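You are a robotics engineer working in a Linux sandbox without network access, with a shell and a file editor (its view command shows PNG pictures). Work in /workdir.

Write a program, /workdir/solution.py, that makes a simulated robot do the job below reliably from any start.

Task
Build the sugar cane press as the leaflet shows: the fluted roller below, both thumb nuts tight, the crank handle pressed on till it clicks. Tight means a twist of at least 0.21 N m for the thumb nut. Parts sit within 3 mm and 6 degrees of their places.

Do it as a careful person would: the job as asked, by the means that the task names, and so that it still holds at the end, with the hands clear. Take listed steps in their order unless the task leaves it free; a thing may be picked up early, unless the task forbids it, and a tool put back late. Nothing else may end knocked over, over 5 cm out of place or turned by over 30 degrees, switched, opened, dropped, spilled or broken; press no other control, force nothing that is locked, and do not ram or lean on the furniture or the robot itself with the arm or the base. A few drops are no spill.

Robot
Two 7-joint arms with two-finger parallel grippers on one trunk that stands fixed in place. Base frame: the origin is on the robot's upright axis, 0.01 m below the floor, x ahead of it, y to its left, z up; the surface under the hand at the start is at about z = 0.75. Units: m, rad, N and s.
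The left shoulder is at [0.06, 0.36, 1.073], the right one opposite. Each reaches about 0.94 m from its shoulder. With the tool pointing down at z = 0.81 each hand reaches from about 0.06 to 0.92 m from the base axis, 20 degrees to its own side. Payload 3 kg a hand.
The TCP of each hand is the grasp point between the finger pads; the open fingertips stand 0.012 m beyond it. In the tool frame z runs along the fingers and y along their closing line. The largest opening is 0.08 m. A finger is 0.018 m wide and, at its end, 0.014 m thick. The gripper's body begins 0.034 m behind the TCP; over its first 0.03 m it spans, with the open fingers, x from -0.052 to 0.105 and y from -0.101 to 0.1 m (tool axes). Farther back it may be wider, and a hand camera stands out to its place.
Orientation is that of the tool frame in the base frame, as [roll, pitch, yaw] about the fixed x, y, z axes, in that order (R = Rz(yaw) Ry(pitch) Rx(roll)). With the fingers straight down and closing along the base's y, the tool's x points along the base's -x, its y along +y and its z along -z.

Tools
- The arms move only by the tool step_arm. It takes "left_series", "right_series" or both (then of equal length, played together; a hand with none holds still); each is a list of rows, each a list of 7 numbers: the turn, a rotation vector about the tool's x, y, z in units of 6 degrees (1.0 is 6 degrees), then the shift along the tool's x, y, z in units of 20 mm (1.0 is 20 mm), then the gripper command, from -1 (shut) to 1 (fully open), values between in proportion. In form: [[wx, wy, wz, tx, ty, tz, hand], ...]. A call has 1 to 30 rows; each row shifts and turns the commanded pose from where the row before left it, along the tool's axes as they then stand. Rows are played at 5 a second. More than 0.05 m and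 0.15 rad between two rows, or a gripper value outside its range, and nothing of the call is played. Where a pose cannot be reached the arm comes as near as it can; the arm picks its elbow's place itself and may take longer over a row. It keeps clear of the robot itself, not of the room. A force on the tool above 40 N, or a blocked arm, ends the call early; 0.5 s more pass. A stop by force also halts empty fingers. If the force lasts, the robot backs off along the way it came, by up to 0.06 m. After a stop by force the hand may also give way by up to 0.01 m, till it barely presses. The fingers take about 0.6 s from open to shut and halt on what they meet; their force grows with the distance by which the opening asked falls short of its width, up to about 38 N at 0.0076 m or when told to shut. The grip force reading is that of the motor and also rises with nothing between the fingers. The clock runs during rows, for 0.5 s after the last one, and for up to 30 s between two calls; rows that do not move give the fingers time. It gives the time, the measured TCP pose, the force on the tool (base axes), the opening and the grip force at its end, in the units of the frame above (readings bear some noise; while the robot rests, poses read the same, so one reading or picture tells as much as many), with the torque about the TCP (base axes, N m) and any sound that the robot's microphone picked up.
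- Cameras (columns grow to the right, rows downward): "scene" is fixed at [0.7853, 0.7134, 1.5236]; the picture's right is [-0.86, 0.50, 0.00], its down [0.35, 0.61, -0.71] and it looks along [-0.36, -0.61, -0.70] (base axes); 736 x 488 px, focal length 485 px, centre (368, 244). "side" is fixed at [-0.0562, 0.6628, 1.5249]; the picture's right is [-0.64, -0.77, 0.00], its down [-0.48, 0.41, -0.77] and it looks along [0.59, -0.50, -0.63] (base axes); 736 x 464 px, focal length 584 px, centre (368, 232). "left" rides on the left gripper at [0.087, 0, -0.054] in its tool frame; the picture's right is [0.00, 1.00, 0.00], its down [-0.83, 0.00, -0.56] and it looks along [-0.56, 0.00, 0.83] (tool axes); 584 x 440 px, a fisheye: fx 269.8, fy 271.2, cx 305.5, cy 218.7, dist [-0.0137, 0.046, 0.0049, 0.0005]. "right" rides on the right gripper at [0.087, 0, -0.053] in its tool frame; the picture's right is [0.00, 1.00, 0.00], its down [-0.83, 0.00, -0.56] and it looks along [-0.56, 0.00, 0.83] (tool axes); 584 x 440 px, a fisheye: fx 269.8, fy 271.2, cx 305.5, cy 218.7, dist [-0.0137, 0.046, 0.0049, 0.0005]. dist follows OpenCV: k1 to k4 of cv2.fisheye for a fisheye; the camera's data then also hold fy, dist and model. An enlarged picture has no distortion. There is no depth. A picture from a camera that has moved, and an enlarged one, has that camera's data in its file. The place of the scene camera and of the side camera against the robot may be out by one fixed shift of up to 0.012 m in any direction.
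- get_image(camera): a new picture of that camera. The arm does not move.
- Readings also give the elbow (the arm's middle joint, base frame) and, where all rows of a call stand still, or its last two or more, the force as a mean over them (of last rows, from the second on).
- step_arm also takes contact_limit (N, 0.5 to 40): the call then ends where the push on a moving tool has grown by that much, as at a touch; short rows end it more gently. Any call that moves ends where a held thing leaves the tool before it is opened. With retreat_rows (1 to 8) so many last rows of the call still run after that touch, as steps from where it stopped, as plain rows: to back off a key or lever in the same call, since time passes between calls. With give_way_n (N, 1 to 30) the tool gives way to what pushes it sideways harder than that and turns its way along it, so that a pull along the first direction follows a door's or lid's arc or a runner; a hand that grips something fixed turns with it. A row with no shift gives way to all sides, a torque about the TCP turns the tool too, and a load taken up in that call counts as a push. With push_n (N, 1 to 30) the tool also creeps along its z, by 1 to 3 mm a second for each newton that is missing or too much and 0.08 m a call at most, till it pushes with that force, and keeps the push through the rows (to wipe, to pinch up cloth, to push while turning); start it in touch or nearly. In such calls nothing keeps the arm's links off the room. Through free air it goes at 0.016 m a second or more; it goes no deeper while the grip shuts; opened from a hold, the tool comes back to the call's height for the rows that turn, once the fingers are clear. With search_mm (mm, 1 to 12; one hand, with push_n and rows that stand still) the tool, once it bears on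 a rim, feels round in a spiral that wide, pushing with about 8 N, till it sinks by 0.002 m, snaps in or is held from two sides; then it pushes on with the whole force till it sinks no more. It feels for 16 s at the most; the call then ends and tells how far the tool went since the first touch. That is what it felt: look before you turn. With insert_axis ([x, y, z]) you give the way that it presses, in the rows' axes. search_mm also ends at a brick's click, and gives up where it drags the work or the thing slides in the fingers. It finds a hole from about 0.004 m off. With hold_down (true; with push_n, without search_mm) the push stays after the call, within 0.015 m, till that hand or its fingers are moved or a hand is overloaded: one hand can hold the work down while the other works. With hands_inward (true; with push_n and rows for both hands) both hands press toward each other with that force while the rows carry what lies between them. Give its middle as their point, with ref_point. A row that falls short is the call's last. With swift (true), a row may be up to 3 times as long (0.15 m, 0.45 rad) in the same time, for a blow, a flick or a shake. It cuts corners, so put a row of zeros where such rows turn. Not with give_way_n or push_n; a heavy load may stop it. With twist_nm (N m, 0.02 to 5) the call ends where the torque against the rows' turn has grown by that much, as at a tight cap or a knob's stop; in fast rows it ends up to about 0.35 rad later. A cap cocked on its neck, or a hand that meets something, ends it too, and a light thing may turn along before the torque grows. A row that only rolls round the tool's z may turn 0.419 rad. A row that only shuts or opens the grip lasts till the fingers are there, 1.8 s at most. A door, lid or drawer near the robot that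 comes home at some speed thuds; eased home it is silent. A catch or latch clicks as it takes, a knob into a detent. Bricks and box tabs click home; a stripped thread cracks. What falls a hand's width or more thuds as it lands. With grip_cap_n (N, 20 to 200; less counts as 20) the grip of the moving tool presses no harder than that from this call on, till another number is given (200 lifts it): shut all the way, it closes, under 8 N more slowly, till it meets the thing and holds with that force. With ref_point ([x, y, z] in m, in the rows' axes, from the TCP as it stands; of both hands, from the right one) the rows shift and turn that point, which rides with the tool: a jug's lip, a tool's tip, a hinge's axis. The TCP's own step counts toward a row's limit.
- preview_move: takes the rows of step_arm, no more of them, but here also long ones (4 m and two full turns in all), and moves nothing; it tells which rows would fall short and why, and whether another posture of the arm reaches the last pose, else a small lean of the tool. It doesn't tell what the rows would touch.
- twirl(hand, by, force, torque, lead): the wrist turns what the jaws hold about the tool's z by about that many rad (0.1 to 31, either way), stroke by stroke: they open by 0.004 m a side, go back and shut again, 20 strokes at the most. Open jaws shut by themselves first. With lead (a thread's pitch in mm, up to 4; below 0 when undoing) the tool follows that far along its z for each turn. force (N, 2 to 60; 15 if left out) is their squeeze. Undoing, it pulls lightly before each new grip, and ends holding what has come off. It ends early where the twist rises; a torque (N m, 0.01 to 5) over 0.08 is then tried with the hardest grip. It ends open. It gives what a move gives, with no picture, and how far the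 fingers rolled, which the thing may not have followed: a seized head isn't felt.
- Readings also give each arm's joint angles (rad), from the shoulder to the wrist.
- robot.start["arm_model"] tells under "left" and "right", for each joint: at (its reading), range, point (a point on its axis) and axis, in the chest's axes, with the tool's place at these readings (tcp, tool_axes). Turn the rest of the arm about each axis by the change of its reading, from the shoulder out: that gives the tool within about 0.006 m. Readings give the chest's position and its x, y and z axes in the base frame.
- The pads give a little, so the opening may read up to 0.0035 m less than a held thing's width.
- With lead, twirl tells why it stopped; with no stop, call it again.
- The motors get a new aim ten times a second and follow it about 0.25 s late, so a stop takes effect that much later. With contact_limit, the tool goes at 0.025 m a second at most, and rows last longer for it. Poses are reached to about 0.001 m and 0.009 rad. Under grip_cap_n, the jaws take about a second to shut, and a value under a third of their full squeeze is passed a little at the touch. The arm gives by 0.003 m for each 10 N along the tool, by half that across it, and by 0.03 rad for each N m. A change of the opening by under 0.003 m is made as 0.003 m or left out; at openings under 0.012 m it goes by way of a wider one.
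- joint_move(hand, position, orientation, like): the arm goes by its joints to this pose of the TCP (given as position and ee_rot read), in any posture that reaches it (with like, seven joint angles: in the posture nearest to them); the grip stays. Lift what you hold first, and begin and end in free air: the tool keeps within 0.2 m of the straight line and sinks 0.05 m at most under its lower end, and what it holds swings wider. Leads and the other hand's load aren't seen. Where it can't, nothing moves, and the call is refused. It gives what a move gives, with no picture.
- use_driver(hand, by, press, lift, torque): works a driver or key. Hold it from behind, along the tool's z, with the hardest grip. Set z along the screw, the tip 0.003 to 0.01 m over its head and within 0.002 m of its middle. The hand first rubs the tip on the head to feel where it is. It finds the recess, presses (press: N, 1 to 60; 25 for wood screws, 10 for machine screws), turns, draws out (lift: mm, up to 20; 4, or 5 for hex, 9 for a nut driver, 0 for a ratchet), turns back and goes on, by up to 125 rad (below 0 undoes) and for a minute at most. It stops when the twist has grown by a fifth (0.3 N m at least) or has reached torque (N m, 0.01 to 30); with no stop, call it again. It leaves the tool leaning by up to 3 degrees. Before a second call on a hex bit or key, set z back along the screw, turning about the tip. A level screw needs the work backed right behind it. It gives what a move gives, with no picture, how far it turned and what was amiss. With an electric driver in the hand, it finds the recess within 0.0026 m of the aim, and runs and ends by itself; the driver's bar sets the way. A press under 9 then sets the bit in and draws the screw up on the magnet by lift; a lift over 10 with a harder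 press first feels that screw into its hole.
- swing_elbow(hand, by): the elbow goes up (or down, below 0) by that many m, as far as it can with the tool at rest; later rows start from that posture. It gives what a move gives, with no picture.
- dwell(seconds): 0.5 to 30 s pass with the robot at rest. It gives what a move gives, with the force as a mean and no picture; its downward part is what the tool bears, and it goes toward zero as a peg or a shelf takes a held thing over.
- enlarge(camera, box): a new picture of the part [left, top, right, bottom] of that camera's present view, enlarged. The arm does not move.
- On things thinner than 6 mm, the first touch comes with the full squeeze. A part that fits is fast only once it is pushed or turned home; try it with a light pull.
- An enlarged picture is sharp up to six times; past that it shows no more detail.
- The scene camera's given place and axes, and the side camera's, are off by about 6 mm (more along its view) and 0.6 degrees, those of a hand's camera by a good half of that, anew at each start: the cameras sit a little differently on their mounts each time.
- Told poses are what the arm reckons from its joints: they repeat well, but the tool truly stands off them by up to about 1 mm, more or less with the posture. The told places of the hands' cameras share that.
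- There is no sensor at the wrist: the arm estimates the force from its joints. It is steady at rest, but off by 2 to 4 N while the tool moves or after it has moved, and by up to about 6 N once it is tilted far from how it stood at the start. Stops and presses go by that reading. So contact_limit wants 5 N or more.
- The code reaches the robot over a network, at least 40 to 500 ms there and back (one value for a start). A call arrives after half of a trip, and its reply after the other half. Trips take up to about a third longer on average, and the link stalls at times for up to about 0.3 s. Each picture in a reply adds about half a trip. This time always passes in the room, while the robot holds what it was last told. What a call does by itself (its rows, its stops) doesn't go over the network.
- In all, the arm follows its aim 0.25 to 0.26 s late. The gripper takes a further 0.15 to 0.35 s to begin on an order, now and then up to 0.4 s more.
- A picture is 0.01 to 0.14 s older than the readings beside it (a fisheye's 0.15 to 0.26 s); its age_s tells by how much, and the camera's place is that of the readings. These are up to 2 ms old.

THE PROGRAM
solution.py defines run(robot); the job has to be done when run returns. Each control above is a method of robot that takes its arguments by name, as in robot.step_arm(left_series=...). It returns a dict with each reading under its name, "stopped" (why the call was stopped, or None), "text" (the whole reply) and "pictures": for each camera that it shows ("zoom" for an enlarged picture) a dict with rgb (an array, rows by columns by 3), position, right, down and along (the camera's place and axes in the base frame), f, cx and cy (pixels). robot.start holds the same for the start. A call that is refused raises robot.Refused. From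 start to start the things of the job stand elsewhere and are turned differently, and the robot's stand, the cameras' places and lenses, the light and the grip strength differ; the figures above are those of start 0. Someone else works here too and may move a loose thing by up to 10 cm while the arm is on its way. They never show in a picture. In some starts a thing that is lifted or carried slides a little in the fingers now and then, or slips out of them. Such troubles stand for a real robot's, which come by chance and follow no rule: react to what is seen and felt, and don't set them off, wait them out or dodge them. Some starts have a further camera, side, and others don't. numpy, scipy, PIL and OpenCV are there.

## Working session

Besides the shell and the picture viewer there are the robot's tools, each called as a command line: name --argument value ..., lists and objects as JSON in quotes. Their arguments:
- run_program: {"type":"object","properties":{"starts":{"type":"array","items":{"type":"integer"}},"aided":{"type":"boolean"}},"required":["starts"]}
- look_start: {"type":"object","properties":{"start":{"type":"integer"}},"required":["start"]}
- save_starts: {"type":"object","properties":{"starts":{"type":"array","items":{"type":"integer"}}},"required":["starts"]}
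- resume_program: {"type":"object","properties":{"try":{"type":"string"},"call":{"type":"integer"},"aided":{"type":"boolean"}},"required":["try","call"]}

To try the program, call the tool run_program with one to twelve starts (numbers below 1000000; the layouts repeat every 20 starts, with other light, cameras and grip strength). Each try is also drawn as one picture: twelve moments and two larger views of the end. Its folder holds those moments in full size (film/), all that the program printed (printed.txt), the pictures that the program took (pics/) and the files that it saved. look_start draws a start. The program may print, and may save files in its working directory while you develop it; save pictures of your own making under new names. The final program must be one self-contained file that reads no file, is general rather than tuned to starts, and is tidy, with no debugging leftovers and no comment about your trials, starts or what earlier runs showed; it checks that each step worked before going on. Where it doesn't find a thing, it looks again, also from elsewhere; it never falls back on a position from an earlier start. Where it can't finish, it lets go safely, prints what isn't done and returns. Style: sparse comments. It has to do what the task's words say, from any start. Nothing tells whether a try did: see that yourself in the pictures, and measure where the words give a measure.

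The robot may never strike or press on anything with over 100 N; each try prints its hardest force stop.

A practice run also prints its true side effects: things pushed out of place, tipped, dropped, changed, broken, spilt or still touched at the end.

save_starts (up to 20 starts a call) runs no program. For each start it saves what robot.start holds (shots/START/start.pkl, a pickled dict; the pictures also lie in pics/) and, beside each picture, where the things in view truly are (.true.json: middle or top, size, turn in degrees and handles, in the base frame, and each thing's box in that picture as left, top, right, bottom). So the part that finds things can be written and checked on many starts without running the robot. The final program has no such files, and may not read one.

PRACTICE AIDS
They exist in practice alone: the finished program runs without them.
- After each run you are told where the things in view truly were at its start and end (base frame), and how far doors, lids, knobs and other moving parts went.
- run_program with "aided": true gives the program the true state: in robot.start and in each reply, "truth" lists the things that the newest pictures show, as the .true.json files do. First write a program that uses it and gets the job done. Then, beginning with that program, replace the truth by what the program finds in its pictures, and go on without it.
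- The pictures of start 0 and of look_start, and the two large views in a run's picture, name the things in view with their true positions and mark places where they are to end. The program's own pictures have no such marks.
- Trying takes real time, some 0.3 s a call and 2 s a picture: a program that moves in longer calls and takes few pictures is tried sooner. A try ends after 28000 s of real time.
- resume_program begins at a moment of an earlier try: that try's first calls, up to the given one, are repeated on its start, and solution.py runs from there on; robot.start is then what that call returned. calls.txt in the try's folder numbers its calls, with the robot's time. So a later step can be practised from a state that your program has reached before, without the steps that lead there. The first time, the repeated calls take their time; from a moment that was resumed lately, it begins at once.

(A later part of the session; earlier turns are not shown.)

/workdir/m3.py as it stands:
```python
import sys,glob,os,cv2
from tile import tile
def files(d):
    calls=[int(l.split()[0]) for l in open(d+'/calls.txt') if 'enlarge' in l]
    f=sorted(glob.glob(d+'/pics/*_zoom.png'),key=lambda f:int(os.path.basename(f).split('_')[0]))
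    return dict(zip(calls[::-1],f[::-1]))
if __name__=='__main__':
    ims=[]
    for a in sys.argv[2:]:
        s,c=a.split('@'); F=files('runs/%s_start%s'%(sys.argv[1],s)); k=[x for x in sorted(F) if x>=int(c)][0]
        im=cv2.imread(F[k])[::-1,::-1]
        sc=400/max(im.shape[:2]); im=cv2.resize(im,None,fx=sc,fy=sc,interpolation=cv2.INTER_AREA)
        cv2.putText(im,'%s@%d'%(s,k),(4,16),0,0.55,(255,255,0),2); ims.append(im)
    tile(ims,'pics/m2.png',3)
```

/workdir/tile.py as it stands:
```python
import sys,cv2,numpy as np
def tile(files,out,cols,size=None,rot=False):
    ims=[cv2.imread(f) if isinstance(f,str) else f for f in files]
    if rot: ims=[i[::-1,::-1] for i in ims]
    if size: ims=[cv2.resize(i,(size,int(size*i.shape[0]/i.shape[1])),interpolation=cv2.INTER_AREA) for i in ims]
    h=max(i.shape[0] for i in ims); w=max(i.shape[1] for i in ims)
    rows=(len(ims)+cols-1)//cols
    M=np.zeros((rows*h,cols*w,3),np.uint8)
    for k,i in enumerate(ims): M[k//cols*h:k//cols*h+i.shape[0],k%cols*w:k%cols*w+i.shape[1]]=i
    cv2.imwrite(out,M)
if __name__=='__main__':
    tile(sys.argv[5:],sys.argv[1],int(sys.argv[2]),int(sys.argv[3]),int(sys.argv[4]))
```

```bash
cd /workdir && cat src/a_geom.py | sed -n 1,249p; cat src/b_parts.py
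```

```text
"""Builds the sugar cane press in the leaflet's order, guided by edge models of its parts."""
import contextlib
import dataclasses
import functools
import heapq
import itertools

import cv2
import numpy as np
from scipy.ndimage import maximum_filter1d
from scipy.optimize import least_squares
from scipy.spatial.transform import Rotation

MM = 0.001
DEG = np.pi / 180


# ---------------------------------------------------------------- poses

def spin(vector):
    return Rotation.from_rotvec(vector).as_matrix()


def spin_of(matrix):
    return Rotation.from_matrix(matrix).as_rotvec()


def pose(position=(0, 0, 0), turn=np.eye(3)):
    T = np.eye(4)
    T[:3, :3], T[:3, 3] = turn, position
    return T


def shift(x=0.0, y=0.0, z=0.0):
    return pose((x, y, z))


def rx(angle):
    return pose(turn=spin((angle, 0, 0)))


def ry(angle):
    return pose(turn=spin((0, angle, 0)))


def rz(angle):
    return pose(turn=spin((0, 0, angle)))


def inv(T):
    return pose(-T[:3, :3].T @ T[:3, 3], T[:3, :3].T)


def carry(T, points):
    return np.asarray(points) @ T[:3, :3].T + T[:3, 3]


def nudged(T, step):
    """T shifted by step[:3] and turned by step[3:] about its own origin, both in the outer axes."""
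    return pose(T[:3, 3] + step[:3], spin(step[3:]) @ T[:3, :3])


def offset(A, B):
    """The nudge that takes A to B."""
    return np.r_[B[:3, 3] - A[:3, 3], spin_of(B[:3, :3] @ A[:3, :3].T)]


def apart(A, B):
    step = offset(A, B)
    return np.linalg.norm(step[:3]), np.linalg.norm(step[3:])


def heading(T):
    return np.arctan2(T[1, 0], T[0, 0])


def levelled(T):
    return pose(T[:3, 3]) @ rz(heading(T))


def unit(v):
    return v / np.maximum(np.linalg.norm(v, axis=-1, keepdims=True), 1e-12)


def dot(a, b):
    return np.einsum("...i,...i->...", a, b)


UP = np.array([0, 0, 1.0])
DOWN = ry(np.pi)


# ---------------------------------------------------------------- solid models

class Prism:
    """Outlines (mm; holes run clockwise) drawn out along one axis."""

    def __init__(self, loops, lo, hi, axis=2, bevel=0.0):
        self.loops = [np.asarray(loop, float) * MM for loop in loops]
        self.lo, self.hi = sorted((lo * MM, hi * MM))
        self.bevel = bevel * MM
        self.order = [(axis + 1) % 3, (axis + 2) % 3, axis]
        self.corner = np.vstack(self.loops)
        self.side = np.vstack([np.roll(loop, -1, 0) - loop for loop in self.loops])
        self.least, self.most = self.corner.min(0), self.corner.max(0)

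    def edges(self, spacing):
        """Rows of point, tangent, the two faces' normals, smoothness and bevel."""
        rows, up, back = [], np.array([0, 0, 1.0]), np.argsort(self.order)

        def add(a, b, at, n1, n2, smooth):
            for t in at:
                vectors = (a + t * (b - a), unit(b - a), n1, n2)
                rows.append(np.r_[np.concatenate([v[back] for v in vectors]), smooth, self.bevel * (not smooth)])

        def spread(length):
            n = max(1, round(length / spacing))
            return (np.arange(n) + 0.5) / n

        for loop in self.loops:
            sides = np.roll(loop, -1, 0) - loop
            normals = unit(np.c_[sides[:, 1], -sides[:, 0], 0 * sides[:, 0]])
            for i, (a, side, normal) in enumerate(zip(loop, sides, normals)):
                length = np.linalg.norm(side)
                smooth = normal @ normals[i - 1] > 0.9
                if not smooth or i % max(1, round(spacing / length)) == 0:
                    for z, cap in ((self.lo, -up), (self.hi, up)):
                        add(np.r_[a, z], np.r_[a + side, z], spread(length), normal, cap, False)
                if sides[i - 1] @ normal[:2] > 0:
                    add(np.r_[a, self.lo], np.r_[a, self.hi], spread(self.hi - self.lo), normal, normals[i - 1], smooth)
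        return np.array(rows)

    def crossings(self, start, way):
        gap = self.corner - start[:, None]
        det = way[:, None, 0] * self.side[:, 1] - way[:, None, 1] * self.side[:, 0] + 1e-20
        t = (gap[..., 0] * self.side[:, 1] - gap[..., 1] * self.side[:, 0]) / det
        s = (gap[..., 0] * way[:, None, 1] - gap[..., 1] * way[:, None, 0]) / det
        return ((t > 0) & (t < 1) & (s >= 0) & (s < 1)).sum(1)

    def encloses(self, flat):
        return self.crossings(flat, np.tile([1.0, 0.37], (len(flat), 1))) % 2 == 1

    def blocks(self, a, b):
        """Whether each segment from a to b passes through the solid."""
        way = (b - a)[:, self.order]
        a = a[:, self.order]
        ends = (np.array([[self.lo], [self.hi]]) - a[:, 2]) / (way[:, 2] + 1e-15)
        t0, t1 = np.maximum(ends.min(0), 0), np.minimum(ends.max(0), 1)
        p, q = a[:, :2] + t0[:, None] * way[:, :2], a[:, :2] + t1[:, None] * way[:, :2]
        hit = (t0 < t1) & (np.maximum(p, q) > self.least).all(1) & (np.minimum(p, q) < self.most).all(1)
        if hit.any():
            hit[hit] = (self.crossings(p[hit], (q - p)[hit]) > 0) | self.encloses(p[hit])
        return hit

    def distance(self, points, reach):
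        """The least distance of the points from the solid (below 0 inside), or reach if that is less."""
        p = points[:, self.order]
        along = np.maximum(self.lo - p[:, 2], p[:, 2] - self.hi)
        near = (along < reach) & (np.maximum(self.least - p[:, :2], p[:, :2] - self.most).max(1) < reach)
        if not near.any():
            return reach
        flat, along = p[near, :2], along[near]
        gap = flat[:, None] - self.corner
        t = np.clip(dot(gap, self.side) / dot(self.side, self.side), 0, 1)
        across = np.linalg.norm(gap - t[..., None] * self.side, axis=2).min(1) * (1 - 2 * self.encloses(flat))
        outside = np.hypot(np.maximum(along, 0), np.maximum(across, 0))
        return min(reach, (outside + np.minimum(np.maximum(along, across), 0)).min())


def arc(u, v, radius, start=0.0, end=352.5, step=7.5):
    angles = np.linspace(start, end, round(abs(end - start) / step) + 1) * DEG
    return list(zip(u + radius * np.cos(angles), v + radius * np.sin(angles)))


def rect(u0, u1, v0, v1):
    (u0, u1), (v0, v1) = sorted((u0, u1)), sorted((v0, v1))
    return [(u0, v0), (u1, v0), (u1, v1), (u0, v1)]


def rounded(u, v, radius):
    corners = ((1, 1), (-1, 1), (-1, -1), (1, -1))
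    return [p for k, (a, b) in enumerate(corners)
            for p in arc(a * (u - radius), b * (v - radius), radius, 90 * k, 90 * k + 90, 15)]


def box(x0, x1, y0, y1, z0, z1, bevel=0.0):
    return Prism([rect(x0, x1, y0, y1)], z0, z1, bevel=bevel)


def disc(x, y, radius, z0, z1, bevel=0.0):
    return Prism([arc(x, y, radius)], z0, z1, bevel=bevel)


def shaft(radius, y0, y1, x=0.0, bevel=0.0):
    return Prism([arc(0, x, radius)], y0, y1, axis=1, bevel=bevel)


class Model:
    """A union of prisms, with points along its edges; the true edges may stray from these by rough (mm)."""

    def __init__(self, solids, spacing=2.03, rough=0.3):
        self.solids, self.shells, self.rough = solids, [], rough * MM
        rows = []
        for solid in solids:
            edges = solid.edges(spacing * MM)
            point, n1, n2 = edges[:, :3], edges[:, 6:9], edges[:, 9:12]
            self.shells.append(point)
            buried = np.zeros(len(edges), bool)
            for probe in (point + (n1 - 0.5 * n2) * 0.2 * MM, point + (n2 - 0.5 * n1) * 0.2 * MM):
                for other in solids:
                    if other is not solid:
                        buried |= other.blocks(probe, probe + 1e-7)
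            rows.append(edges[~buried])
        rows = np.vstack(rows)
        self.point, self.tangent, self.n1, self.n2 = (rows[:, k:k + 3] for k in (0, 3, 6, 9))
        self.smooth, self.bevel = rows[:, 12] > 0, rows[:, 13:]
        self.middle = (self.point.min(0) + self.point.max(0)) / 2
        self.heart = (self.shells[0].min(0) + self.shells[0].max(0)) / 2
        self.radius = np.linalg.norm(self.point - self.middle, axis=1).max()

    def standing(self, turn):
        return shift(z=-carry(turn, self.point)[:, 2].min()) @ turn

    def hides(self, points, eye):
        hidden = np.zeros(len(points), bool)
        for solid in self.solids:
            hidden[~hidden] = solid.blocks(points[~hidden], eye[None])
        return hidden

    def outline(self, eye):
        """Index, place and is-a-silhouette of the edge points that can be seen from eye."""
        sight = unit(eye - self.point)
        f1, f2 = dot(self.n1, sight), dot(self.n2, sight)
        rim = (f1 > 0) != (f2 > 0)
        index = np.flatnonzero(rim | (~self.smooth & (np.minimum(f1, f2) > 0.06)))
        both = self.n1[index] + self.n2[index]
        free = ~self.hides(self.point[index] + both * 0.05 * MM, eye)
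        index, both = index[free], both[free]
        out = unit(np.cross(self.tangent[index], sight[index]))
        out = np.where(rim[index, None], out * np.sign(dot(out, both))[:, None], unit(both))
        return index, self.point[index] + self.bevel[index] * (out - both), rim[index]

    def distance(self, points, reach):
        points = points[np.linalg.norm(points - self.middle, axis=1) < self.radius + max(reach, 0)]
        for solid in self.solids if len(points) else ():
            reach = solid.distance(points, reach)
        return reach


# ---------------------------------------------------------------- the kit (mm)
# Press axes: x from the feed plate to the back, y from the crank along the rollers, z up from the table.

SIGNS = list(itertools.product((1, -1), repeat=2))


def frame_solids():
    solids = [box(-79.9, 79.9, -94.9, 94.9, 0, 8, 3)]
    for a, b in SIGNS:
        solids += [disc(67 * a, 82 * b, 4.5, 8, 9.5), box(13.15 * a, 26.9 * a, 60.03 * b, 69.97 * b, 8, 157.3, 1.1),
                   box(-46 + 3.25 * a, -46 + 7.3 * a, 45.1 * b, 58.95 * b, 8, 99.8)]
    saddle = [(8, -19), (79.9, -19)] + arc(79.9, 0, 7.35, 270, 90, 15) + [(79.9, 19), (8, 19)]
    for a in (1, -1):
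        solids += [disc(20 * a, 65 * a, 3, 157.3, 180, 1), box(66.7 * a, 71.3 * a, -30, 30, 8, 13.5, 0.5),
                   Prism([saddle], 54 * a, 76 * a, axis=1),
                   box(-49.25, -42.75, 54 * a, 58.95 * a, 8, 96.1), box(-49.25, -42.75, 45.1 * a, 54 * a, 8, 56)]
    return solids


def block_solids(height, saddle):
    top = arc(0, height, 7.37, 360, 180, 15) if saddle else []
    core = [(-12.55, 0)] + arc(0, 0, 7.37, 180, 0, 15) + [(12.55, 0), (12.55, height)] + top + [(-12.55, height)]
    cheeks = [box(12.55 * a, 19 * a, 5.7 * b, 11 * b, 0, height, 0.87) for a, b in SIGNS]
    return [Prism([[(z, x) for x, z in core[::-1]]], -11, 11, axis=1)] + cheeks


def roller_solids(radius, reach):
    return [shaft(radius, -39.4, 39.4, bevel=0.5), shaft(11, -52, 52, bevel=1), shaft(6.9, -reach, 76, bevel=0.5)]


FRAME = Model(frame_solids())
LONG_END = Model([shaft(6.9, -96, -76), shaft(4.8, -111, -96, bevel=1)], 1.03)
ROLLER_REST = Model([box(-43, 43, -37, 37, -31.2, -18.2)])
PLATE_REST = Model([box(-25, 25, -45, 45, -6, 0, 0.5)] + [box(3 * a, 12 * a, -45, 45, 0, 18, 1) for a in (1, -1)])
LEAFLET = Model([Prism([[(0, -96), (265, 53), (0, 96)]], -210, 210, axis=1)], 6.1)
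SURROUNDINGS = Model([box(420, 520, -720, 900, 0, 900), box(-700, 420, -720, -620, 0, 900),
                      box(-250, 420, 630, 900, 0, 120)], 20)
BENCH_TOP = np.array([(-0.25, -0.62), (0.42, 0.63)])

HALF_TURN = [np.eye(4), rz(np.pi)]
TILTS = (0, 7, -7, 14, -14, 22, -22, 30, -30, 38, -38)
STEEP = (0, 12, -12, 24, -24, 36, -36, 48, -48)
ALL_ROUND = (*range(0, 360, 18), 45, 135, 225, 315)


def flipped(symmetries, height):
    return symmetries + [S @ shift(z=height * MM) @ rx(np.pi) for S in symmetries]


class Hold:
    """The tool's pose G in a part's axes, the part's width there, and the openings to take it and to let it go."""

    def __init__(self, G, width, cost, spare=0.016):
        self.G, self.width, self.cost = G, width, cost
        self.wide, self.loose = min(max(width + spare, 0.024), 0.08), min(max(width + 0.007, 0.013), 0.08)

    def fits(self, width):
        return max(self.width - 4.5 * MM, 0.8 * MM) < width < self.width + 2 * MM


def holds(points, across, width, tilts=TILTS, cost=0.0):
    """Holds at the points (the best first) with the fingers closing along x or y, tilted about that line."""
    yaws = {"x": (90, 270), "y": (0, 180)}[across]
    turns = [rz(yaw * DEG) @ ry(tilt * DEG) @ DOWN for yaw in yaws for tilt in tilts]
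    return [Hold(pose(np.multiply(point, MM)) @ turn, width * MM, cost + 0.1 * ((k + 1) // 2) ** 2)
            for k, point in enumerate(points) for turn in turns]


def holds_round(middle, size, across, cost=0.0):
    """Holds on a block with the fingers closing along one axis (0 to 2), at its faces and at its edges."""
    line, u, v = np.roll(np.eye(3), -across, 0)
    found = []
    for out in (u, -u, v, -v, u + v, u - v, v - u, -u - v):
        at_face = out @ out == 1
        insets, tilts = ((8, 0), (0, 18, -18, 36, -36)) if at_face else ((3,), (0, 9, -9, 27, -27, 45, -45))
        for inset, tilt, y in itertools.product(insets, tilts, (line, -line)):
            z = spin(tilt * DEG * line) @ unit(-out)
            G = pose((middle + out * (np.divide(size, 2) - inset)) * MM, np.c_[np.cross(y, z), y, z])
            found.append(Hold(G, size[across] * MM, cost + 0.03 * (8 - inset)))
    return found


class Kind:
    """A sort of part.

    seats: its places in the press. faces: (turn, yaw period) of the ways it can lie, the usual one first.
    fitting, moving: the holds for putting it into its seat, and for setting it down elsewhere or on another face.
    stages: heights over the seat at which it is lined up. play: how nearly it has to be lined up.
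    short: how far from its seat it may be let go, to slide or be turned home.
    rest: what it usually lies on, and raised: by how much that lifts it.
    """

    def __init__(self, name, model, symmetries, seats, faces, fitting, moving, stages,
                 play=0.35, short=0, rest=None, raised=0):
        self.name, self.model, self.symmetries, self.rest = name, model, symmetries, rest
        self.seats = [pose(np.array(seat) * MM) for seat in seats]
        self.faces = [(model.standing(turn), period * DEG) for turn, period in faces]
        self.fitting, self.moving, twins = fitting, [], np.zeros((1, 4, 4))
        for hold in moving:
            if np.abs(twins - hold.G).max((1, 2)).min() > 1e-4:
                self.moving.append(hold)
                twins = np.vstack([twins, np.array(symmetries) @ hold.G])
        self.stages, self.play, self.short, self.raised = np.array(stages) * MM, play * MM, short * MM, raised * MM


UPRIGHT, ON_SIDE, ON_END, UPTURNED = np.eye(4), rx(np.pi / 2), ry(np.pi / 2), rx(np.pi)
ROLLED = [ry(angle * DEG) for angle in range(0, 360, 15)]

PAN = Kind(
    "juice pan",
    Model([Prism([rounded(64.8, 40.6, 8), rounded(63.8, 39.6, 7)[::-1]], 3, 27.7),
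           Prism([rounded(64.8, 40.6, 8)], 0, 3, bevel=3)]),
    HALF_TURN, seats=[(0, 0, 8)], faces=[(UPRIGHT, 180)],
    fitting=[hold for x in (63.6, -63.6) for hold in holds([(x, y, 22) for y in (0, 12, -12)], "x", 3)],
    moving=holds([(x, 39.4, 22) for x in (0, 22, -22, 44, -44)], "y", 3)
    + holds([(63.6, y, 22) for y in (0, 20, -20)], "x", 3),
    stages=(105, 14), play=0.6)
FLUTED = Kind(
    "fluted roller", Model(roller_solids(23.7, 96) + [shaft(4.8, -111, -96, bevel=1)], 1.53),
    ROLLED, seats=[(0, 0, 79.6)], faces=[(UPRIGHT, 360)],
    fitting=holds([(0, y, 2) for y in (-2, -8, 6)], "x", 47.4),
    moving=holds([(0, y, 2) for y in (-2, -16, 14, -30, 30)], "x", 47.4, STEEP),
    stages=(95, 18), play=0.7, rest=ROLLER_REST, raised=7.5)
SMOOTH = Kind(
    "smooth roller", Model(roller_solids(24, 76), 1.53),
    [S @ roll for S in HALF_TURN for roll in ROLLED], seats=[(0, 0, 132.6)], faces=[(UPRIGHT, 180)],
    fitting=holds([(0, y, 2) for y in (0, -7, 7)], "x", 48),
    moving=holds([(0, y, 2) for y in (0, 15, 30)], "x", 48, STEEP),
    stages=(42, 18), play=0.7, rest=ROLLER_REST, raised=7.2)
TALL = Kind(
    "tall block", Model(block_solids(53, True), 1.03),
    flipped(HALF_TURN, 53), seats=[(0, 65, 80), (0, -65, 80)], faces=[(UPRIGHT, 180), (ON_SIDE, 180), (ON_END, 180)],
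    fitting=holds([(0, 0, 48)], "y", 22),
    moving=[hold for k in range(3) for hold in holds_round((0, 0, 26.5), (38, 22, 53), k, 0.5 * (k == 2))],
    stages=(106, 82), short=26)
SHORT = Kind(
    "short block", Model(block_solids(23.6, False), 1.03),
    HALF_TURN, seats=[(0, 65, 133), (0, -65, 133)],
    faces=[(UPRIGHT, 180), (ON_SIDE, 360), (ON_END, 360), (UPTURNED, 180)],
    fitting=holds([(0, 0, 26)], "y", 22),
    moving=[hold for k in range(3) for hold in holds_round((0, 0, 11.8), (38, 22, 23.6), k, 0.5 * (k == 2))],
    stages=(53, 29), short=16)
BRIDGE = Kind(
    "top bridge",
    Model([Prism([rect(-28, 28, -80, 80), arc(20, 65, 3.85)[::-1], arc(-20, -65, 3.85)[::-1]], 0, 8),
           box(-7, 7, -29.8, 29.8, 8, 26, 2.5)], 1.53),
    HALF_TURN, seats=[(0, 0, 157.3)], faces=[(UPRIGHT, 180), (UPTURNED, 180)],
    fitting=holds([(0, 0, 25)], "x", 14),
    moving=holds([(0, 0, 25), (0, 18, 25)], "x", 14, STEEP) + holds([(0, 0, 25)], "y", 59.6)
    + holds([(0, 45, 14)], "x", 56, STEEP, 0.5) + holds([(0, y, 1) for y in (0, 20, 45)], "x", 56, np.add(TILTS, 180)),
    stages=(38, 27))
NUT = Kind(
    "thumb nut", Model([disc(0, 0, 13.9, 6.5, 20.2, 2), disc(0, 0, 8.9, 0, 6.5)], 1.03, rough=0.65),
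    [rz(angle * DEG) for angle in range(0, 360, 15)], seats=[(20, 65, 165.3), (-20, -65, 165.3)],
    faces=[(UPRIGHT, 1), (UPTURNED, 1), (ON_SIDE, 360), (rx(53 * DEG), 360)],
    fitting=holds([(0, 0, 16)], "x", 27.8, TILTS[:7])[:7],
    moving=holds_round((0, 0, 11.35), (27.8, 15, 23.7), 0) + holds_round((0, 0, 10.1), (24, 24, 20.2), 2, 0.2)[:2],
    stages=(30, 19), short=7)
PLATE = Kind(
    "feed plate",
    Model([Prism([rect(-52, 52, 0, 100), arc(20, 50.2, 14)[::-1], arc(-20, 50.2, 14)[::-1]], -2.5, 2.5, axis=0)], 1.03),
    flipped(HALF_TURN, 100), seats=[(-46, 0, 56)], faces=[(UPRIGHT, 180), (ON_END, 180)],
    fitting=holds([(0, 0, 100)], "x", 5),
    moving=[Hold(shift(10.9 * MM, 0, 0.05) @ ON_END @ rz(np.pi) @ DOWN, 11.5 * MM, 0, 0.014)],
    stages=(62, 49), short=28, rest=PLATE_REST, raised=6)
CRANK = Kind(
    "crank handle",
    Model([shaft(12, -26, 0, bevel=1), box(0, 58, -26, -20, -8, 8, 0.8), shaft(12, -70, -26, x=50, bevel=4)], 1.03),
    [np.eye(4)], seats=[(0, -95, 79.6)], faces=[(UPRIGHT, 360), (UPTURNED, 360)],
    fitting=holds([(50, -50, 3)], "x", 24) + holds([(50, -50, -3)], "x", 24, np.add(TILTS, 180)),
    moving=holds([(50, -48, 5), (0, -7, 5)], "x", 24) + holds([(50, -48, -5), (0, -7, -5)], "x", 24, np.add(TILTS, 180))
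    + holds([(50, -45, 5), (50, -45, -5)], "y", 50, ALL_ROUND), stages=(31, 20))
ORDER = [PAN, FLUTED, TALL, SMOOTH, SHORT, BRIDGE, NUT, PLATE, CRANK]
SURE = 0.55


class Thing:
    """A model in its place; for a part also how clearly it was seen there, and whether it lies in its usual way."""

    def __init__(self, model, T, kind=None, score=1.0, usual=False):
        self.model, self.T, self.kind, self.score, self.usual = model, T, kind, score, usual

    @property
    def middle(self):
        return carry(self.T, self.model.middle)

    @property
    def bottom(self):
        return self.points()[:, 2].min()

    def points(self, every=1):
        return carry(self.T, self.model.point[::every])

    def distance(self, points, reach):
        return self.model.distance(carry(inv(self.T), points), reach)

    def hides(self, points, eye):
        return self.model.hides(carry(inv(self.T), points), carry(inv(self.T), eye))

    def cuts(self, other, slack=1.5 * MM):
        inside = np.vstack([self.middle + (self.points(3) - self.middle) * share for share in (0.2, 0.6, 1)])
        return other.distance(inside, 0) < -slack

    def overlaps(self, other):
        return self.cuts(other) or other.cuts(self) or np.linalg.norm(self.middle - other.middle) < 0.02


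# ---------------------------------------------------------------- the gripper (mm, tool axes)

def finger_solids(width, grown=0.0):
    g, y = grown, width / MM / 2
    loop = [(y, 12 + g), (y, -6.5 - g), (y + 9 - g, -7.5 - g), (y + 11 - g, -34), (y + 25.5 + g, -34),
            (y + 25.5 + g, -22), (y + 14.5 + g, -6), (y + 14.5 + g, 12 + g)]
    return [Prism([outline], -9.3 - g, 9.3 + g, axis=0) for outline in (loop, [(-u, v) for u, v in loop[::-1]])]


def lattice(x0, x1, y0, y1, z0, z1, step):
    """Points over the faces of a box."""
    axes = [np.linspace(a, b, int(np.ceil((b - a) / step)) + 1) for a, b in ((x0, x1), (y0, y1), (z0, z1))]
    points = np.stack(np.meshgrid(*axes), -1).reshape(-1, 3)
    return points[((points == points.min(0)) | (points == points.max(0))).any(1)] * MM


HAND_BODY = np.vstack([
    lattice(-20, 20, -101, 101, -46, -34, 5), lattice(-24, 24, -101, 101, -70, -58, 12),
    lattice(-30, 30, -101, 101, -125, -85, 14), lattice(-52, -28, -22, 22, -79, -45, 6),
    carry(shift(0.088, 0, -0.0655) @ ry(-34.4 * DEG), lattice(-12.5, 12.5, -11.5, 11.5, -12.5, 12.5, 5)),
    carry(shift(0.052, 0, -0.080) @ ry(-24 * DEG), lattice(-28, 28, -5, 5, -5, 5, 5)),
    lattice(-44, 44, -44, -20, -150, -102, 12), lattice(-36, 36, -90, -56, -138, -102, 12),
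    [np.multiply((*p, -z), MM) for z in range(105, 260, 12) for p in arc(0, 0, 45 + 5 * (z > 160), end=345, step=15)]])

# Middles of spheres that cover the wrist and forearm: toward the elbow, and along the wrist's axis.
FOREARM = np.array([(0, -8), (0, 22), (0, 52), (0, 82),
                    (45, 82), (90, 76), (135, 66), (180, 45), (220, 10), (270, 0)]) * MM
FOREARM_RADIUS = 0.052


def finger_points(width):
    pad = np.vstack([lattice(-9, 9, 0, 14.5, -6.5, 12, 4), lattice(-10, 10, 14, 20, -15, -14, 4),
                     lattice(-10.5, 10.5, 12, 25.5, -34, -22, 5)]) + [0, width / 2, 0]
    return np.vstack([pad, pad * [1, -1, 1]])


def hand_screen(T, width):
    """The parts of the hand that hide things from its camera."""
    return Thing(Model(finger_solids(width, 1.5) + [box(-20, 20, -101, 101, -90, -34.5)], 50), T)
```

```bash
cd /workdir && ls runs/051_start324 runs/051_start324/film; grep -n "left the tool\|stopped" runs/051_start324/calls.txt | cut -c1-220 | head -20; wc -l runs/051_start324/calls.txt; sed -n 1,5p runs/051_start324/calls.txt | cut -c1-200
```

```text
runs/051_start324:
calls.txt
film
film.png
pics
printed.txt
solution.py

runs/051_start324/film:
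00_0s.png
01_29s.png
02_89s.png
03_120s.png
04_211s.png
05_280s.png
06_397s.png
07_496s.png
08_686s.png
09_859s.png
10_1122s.png
11_1228s.png
570 runs/051_start324/calls.txt
1 2.4 s joint_move
2 2.5 s preview_move
3 5.3 s step_arm
4 5.4 s enlarge
5 6.6 s preview_move
```

```bash
cd /workdir && awk '{printf "%s:%s:%s ", $1,$2,substr($4,1,4)}' runs/051_start324/calls.txt | fold -w 200 | sed -n 5,18p; ls runs/051_start324/pics | head -5;  ls runs/051_start324/pics | wc -l
```

```text
:step 64:107.2:prev 65:113.8:step 66:115.0:step 67:116.6:step 68:118.2:step 69:119.6:step 70:119.7:enla 71:120.3:prev 72:124.1:step 73:124.2:enla 74:124.4:prev 75:127.6:step 76:127.7:enla 77:128.0:pre
v 78:132.0:step 79:132.1:enla 80:145.2:prev 81:149.2:step 82:149.2:enla 83:149.5:prev 84:152.9:step 85:153.0:enla 86:153.2:prev 87:157.4:step 88:157.5:enla 89:187.6:prev 90:192.6:step 91:192.7:enla 92
:195.2:step 93:195.3:enla 94:197.2:step 95:198.6:step 96:200.8:step 97:201.9:step 98:203.9:step 99:205.9:step 100:206.2:prev 101:211.0:step 102:211.1:enla 103:211.4:prev 104:214.8:step 105:214.8:enla 
106:215.1:prev 107:219.3:step 108:219.4:enla 109:229.6:prev 110:233.0:step 111:233.1:enla 112:233.3:prev 113:236.7:step 114:236.8:enla 115:237.1:prev 116:241.3:step 117:241.3:enla 118:248.9:prev 119:2
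52.1:step 120:252.2:enla 121:254.7:step 122:254.7:enla 123:256.8:step 124:258.2:step 125:260.5:step 126:261.6:step 127:263.6:step 128:265.6:step 129:265.9:prev 130:271.3:step 131:271.4:enla 132:271.6:
prev 133:275.0:step 134:275.1:enla 135:275.4:prev 136:279.6:step 137:279.6:enla 138:290.7:prev 139:294.1:step 140:294.1:enla 141:294.4:prev 142:297.8:step 143:297.9:enla 144:298.2:prev 145:302.4:step 
146:302.5:enla 147:311.2:prev 148:316.2:step 149:316.3:enla 150:318.8:step 151:318.9:enla 152:321.0:step 153:322.4:step 154:324.5:step 155:325.7:step 156:327.7:step 157:329.6:step 158:330.0:prev 159:3
34.8:step 160:334.9:enla 161:335.2:prev 162:338.6:step 163:338.7:enla 164:339.1:prev 165:343.3:step 166:343.4:enla 167:353.8:prev 168:357.2:step 169:357.2:enla 170:357.5:prev 171:360.9:step 172:361.0:
enla 173:361.2:prev 174:365.4:step 175:365.5:enla 176:373.7:prev 177:376.9:step 178:377.0:enla 179:379.7:step 180:379.8:enla 181:381.9:step 182:383.3:step 183:385.6:step 184:386.8:step 185:388.9:step 
186:390.8:step 187:391.1:prev 188:396.6:step 189:396.7:enla 190:396.9:prev 191:400.3:step 192:400.4:enla 193:400.7:prev 194:404.9:step 195:404.9:enla 196:414.8:prev 197:418.2:step 198:418.2:enla 199:4
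18.5:prev 200:421.9:step 201:422.0:enla 202:422.2:prev 203:426.5:step 204:426.5:enla 205:433.3:prev 206:436.3:step 207:436.4:enla 208:436.6:prev 209:439.6:step 210:439.7:enla 211:439.9:prev 212:443.1:
step 213:443.2:enla 214:443.4:prev 215:446.4:step 216:446.5:enla 217:460.7:prev 218:465.3:step 219:465.4:enla 220:465.7:prev 221:469.1:step 222:469.1:enla 223:469.4:prev 224:473.6:step 225:473.7:enla 
226:481.9:step 227:484.8:join 228:484.9:prev 229:489.5:step 230:489.6:enla 231:489.8:prev 232:492.6:step 233:492.7:enla 234:492.9:prev 235:495.9:step 236:496.0:enla 237:496.2:prev 238:499.2:step 239:4
99.2:enla 240:515.5:join 241:515.6:prev 242:519.3:step 243:519.3:enla 244:519.5:prev 245:522.8:step 246:522.8:enla 247:523.0:prev 248:526.2:step 249:526.3:enla 250:526.5:prev 251:529.7:step 252:529.8:
000_left.json
000_left.png
000_right.json
000_right.png
000_scene.json
346
```

View /workdir/runs/051_start324/film.png

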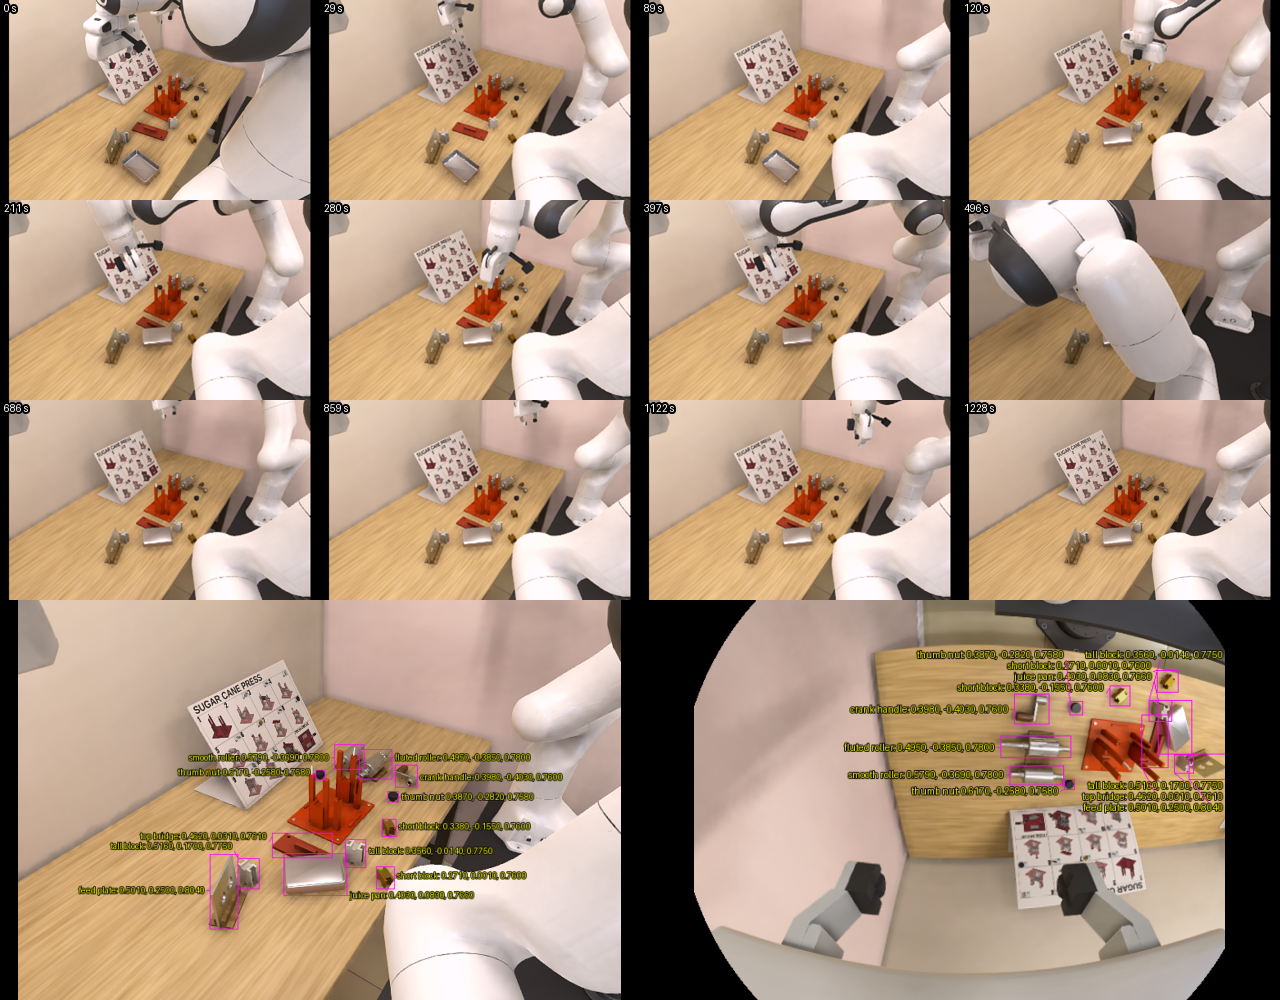

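```bash
cd /workdir && awk '{printf "%s:%s:%s ", $1,$2,substr($4,1,4)}' runs/051_start324/calls.txt | fold -w 200 | sed -n 4,5p; python3 m3.py 051 324@56 324@58 324@70 324@73 324@76 324@79 324@82 324@91 324@93; sed -n 60,72p runs/051_start324/calls.txt
```

```text
2:prev 49:66.2:step 50:66.2:enla 51:66.4:prev 52:69.4:step 53:69.5:enla 54:88.6:join 55:88.8:prev 56:95.9:step 57:96.0:enla 58:98.7:step 59:98.8:enla 60:100.7:step 61:102.1:step 62:104.8:step 63:106.6
:step 64:107.2:prev 65:113.8:step 66:115.0:step 67:116.6:step 68:118.2:step 69:119.6:step 70:119.7:enla 71:120.3:prev 72:124.1:step 73:124.2:enla 74:124.4:prev 75:127.6:step 76:127.7:enla 77:128.0:pre
60 100.7 s step_arm
61 102.1 s step_arm
62 104.8 s step_arm
63 106.6 s step_arm
64 107.2 s preview_move
65 113.8 s step_arm
66 115.0 s step_arm
67 116.6 s step_arm
68 118.2 s step_arm
69 119.6 s step_arm
70 119.7 s enlarge
71 120.3 s preview_move
72 124.1 s step_arm
```

View /workdir/pics/m2.png

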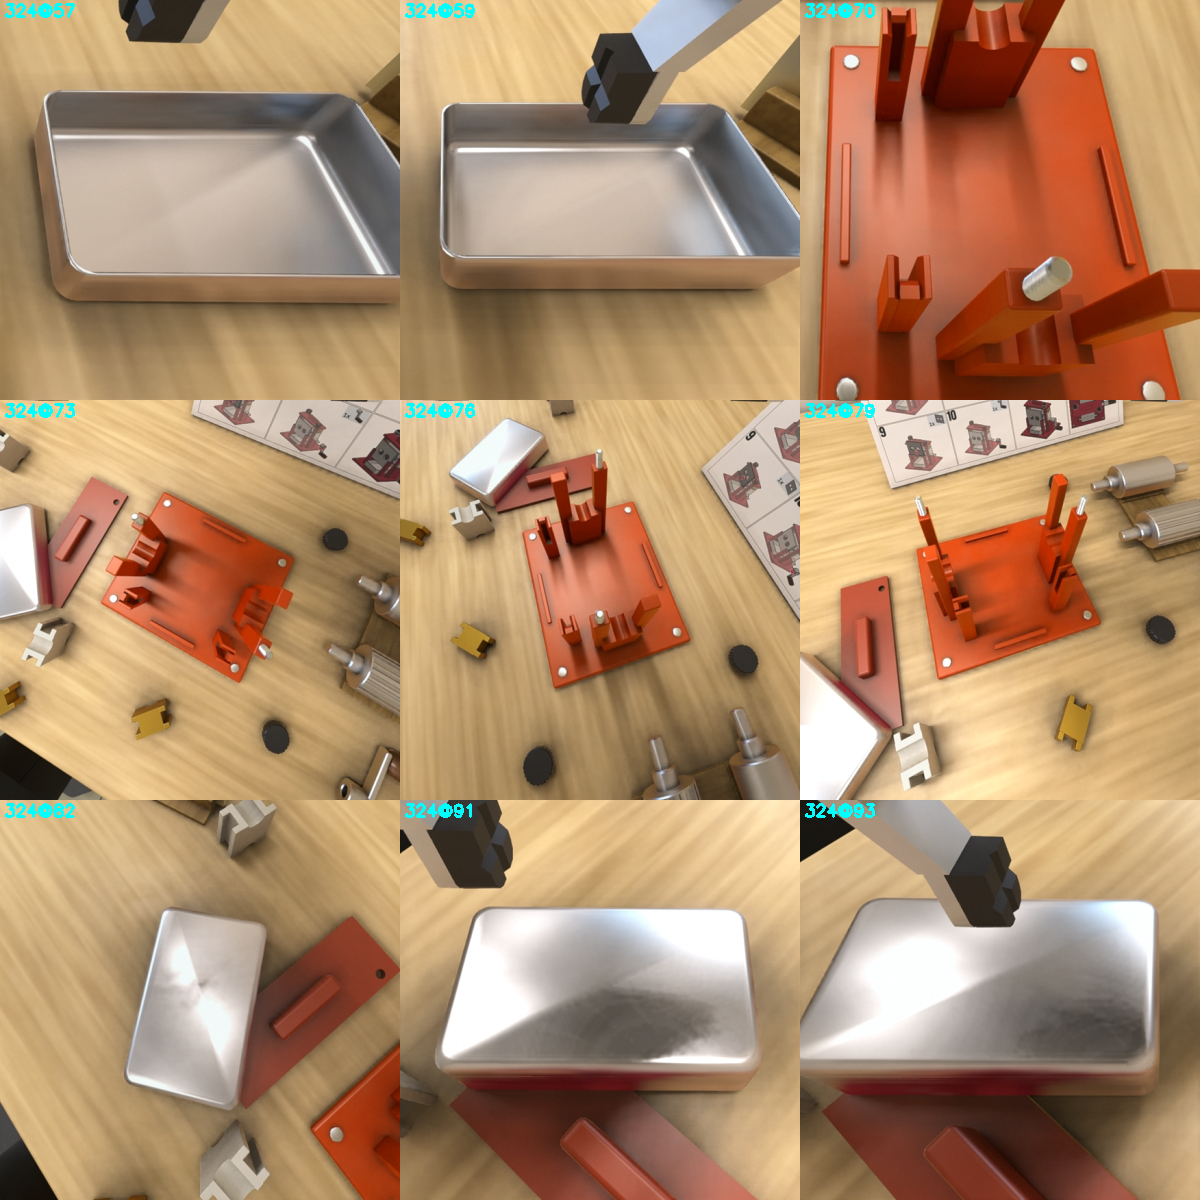

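View /workdir/runs/051_start329/film.png

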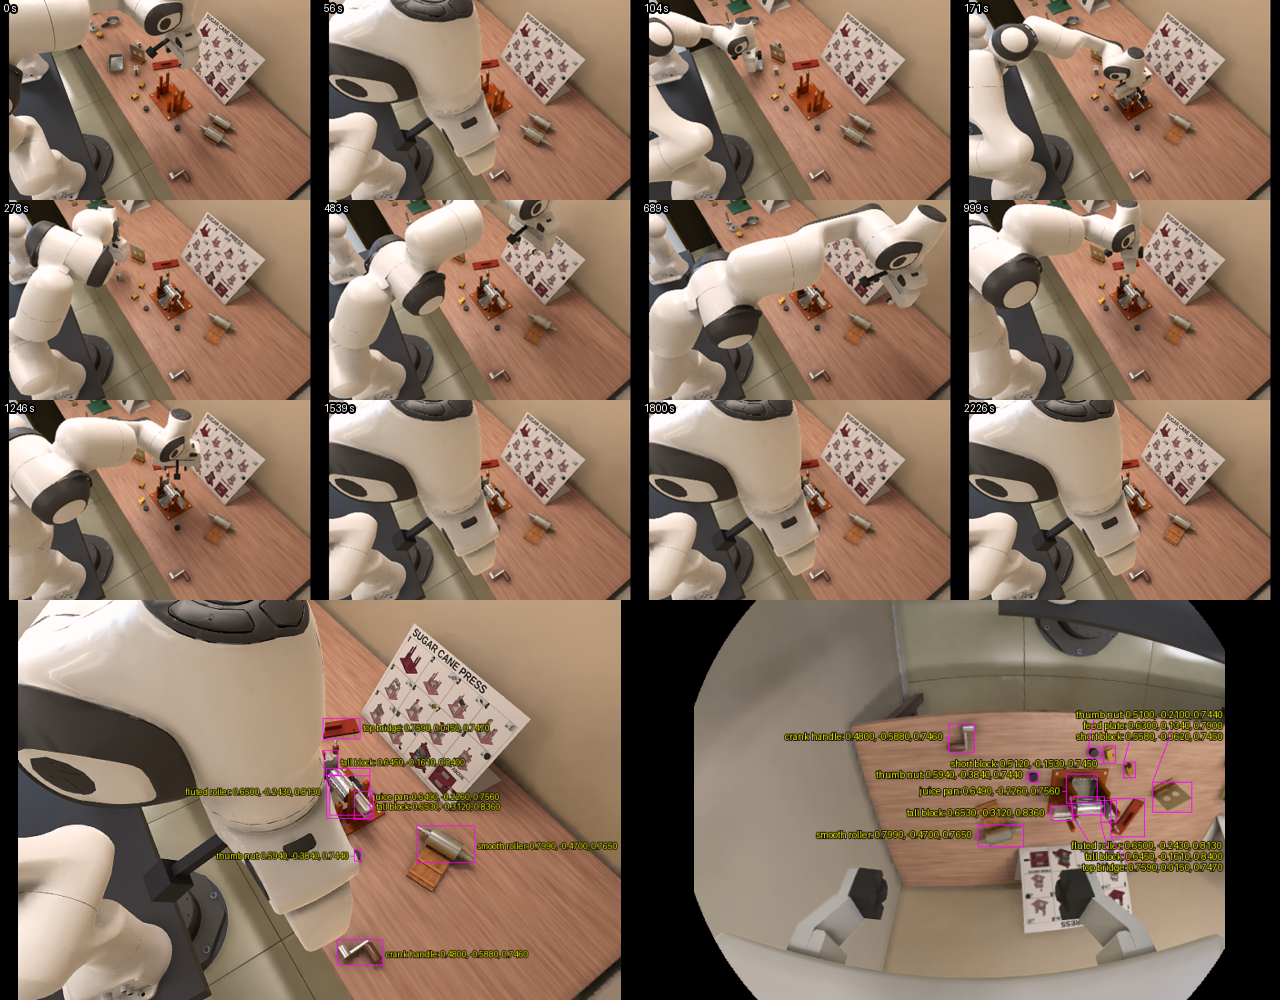

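```bash
cd /workdir && awk '{printf "%s:%s:%s ", $1,$2,substr($4,1,4)}' runs/051_start329/calls.txt | fold -w 200 | sed -n 11,19p
```

```text
in 146:272.7:prev 147:278.4:step 148:278.6:enla 149:281.1:step 150:281.3:enla 151:283.1:step 152:284.5:step 153:287.1:step 154:288.8:step 155:289.4:prev 156:296.0:step 157:297.0:step 158:298.9:step 15
9:300.5:step 160:302.0:step 161:302.1:enla 162:302.6:prev 163:304.9:step 164:305.0:enla 165:305.4:prev 166:308.4:step 167:308.6:enla 168:308.9:prev 169:312.8:step 170:312.9:enla 171:323.3:prev 172:327
.0:step 173:327.1:enla 174:327.4:prev 175:330.9:step 176:331.0:enla 177:331.4:prev 178:335.6:step 179:335.8:enla 180:366.0:prev 181:369.4:step 182:369.6:enla 183:369.9:prev 184:372.3:step 185:372.4:en
la 186:372.7:prev 187:375.8:step 188:375.9:enla 189:376.2:prev 190:378.6:step 191:378.8:enla 192:395.5:prev 193:399.2:step 194:399.3:enla 195:399.6:prev 196:402.3:step 197:402.4:enla 198:402.8:prev 19
9:406.2:step 200:406.4:enla 201:417.9:step 202:421.0:join 203:421.1:prev 204:426.6:step 205:426.8:enla 206:427.0:prev 207:429.7:step 208:429.8:enla 209:430.1:prev 210:432.9:step 211:433.1:enla 212:433
.4:prev 213:435.8:step 214:435.9:enla 215:455.9:join 216:456.1:prev 217:460.8:step 218:460.9:enla 219:461.3:prev 220:464.7:step 221:464.9:enla 222:465.2:prev 223:469.5:step 224:469.6:enla 225:476.1:pr
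ev 226:479.1:step 227:479.2:enla 228:479.5:prev 229:482.8:step 230:482.9:enla 231:483.2:prev 232:486.5:step 233:486.6:enla 234:486.9:prev 235:490.0:step 236:490.1:enla 237:506.1:prev 238:510.4:step 23
9:510.5:enla 240:510.9:prev 241:514.3:step 242:514.5:enla 243:514.8:prev 244:519.0:step 245:519.2:enla 246:531.9:step 247:534.8:join 248:535.0:prev 249:540.4:step 250:540.5:enla 251:540.8:prev 252:543
.9:step 253:544.0:enla 254:544.3:prev 255:547.3:step 256:547.5:enla 257:547.7:prev 258:551.0:step 259:551.1:enla 260:568.1:join 261:568.3:prev 262:573.0:step 263:573.1:enla 264:573.4:prev 265:576.9:st
```

```bash
cd /workdir && python3 m3.py 051 329@150 329@161 329@164 329@167 329@170 329@173 329@176 329@179 329@194
```

```text
(no output)
```

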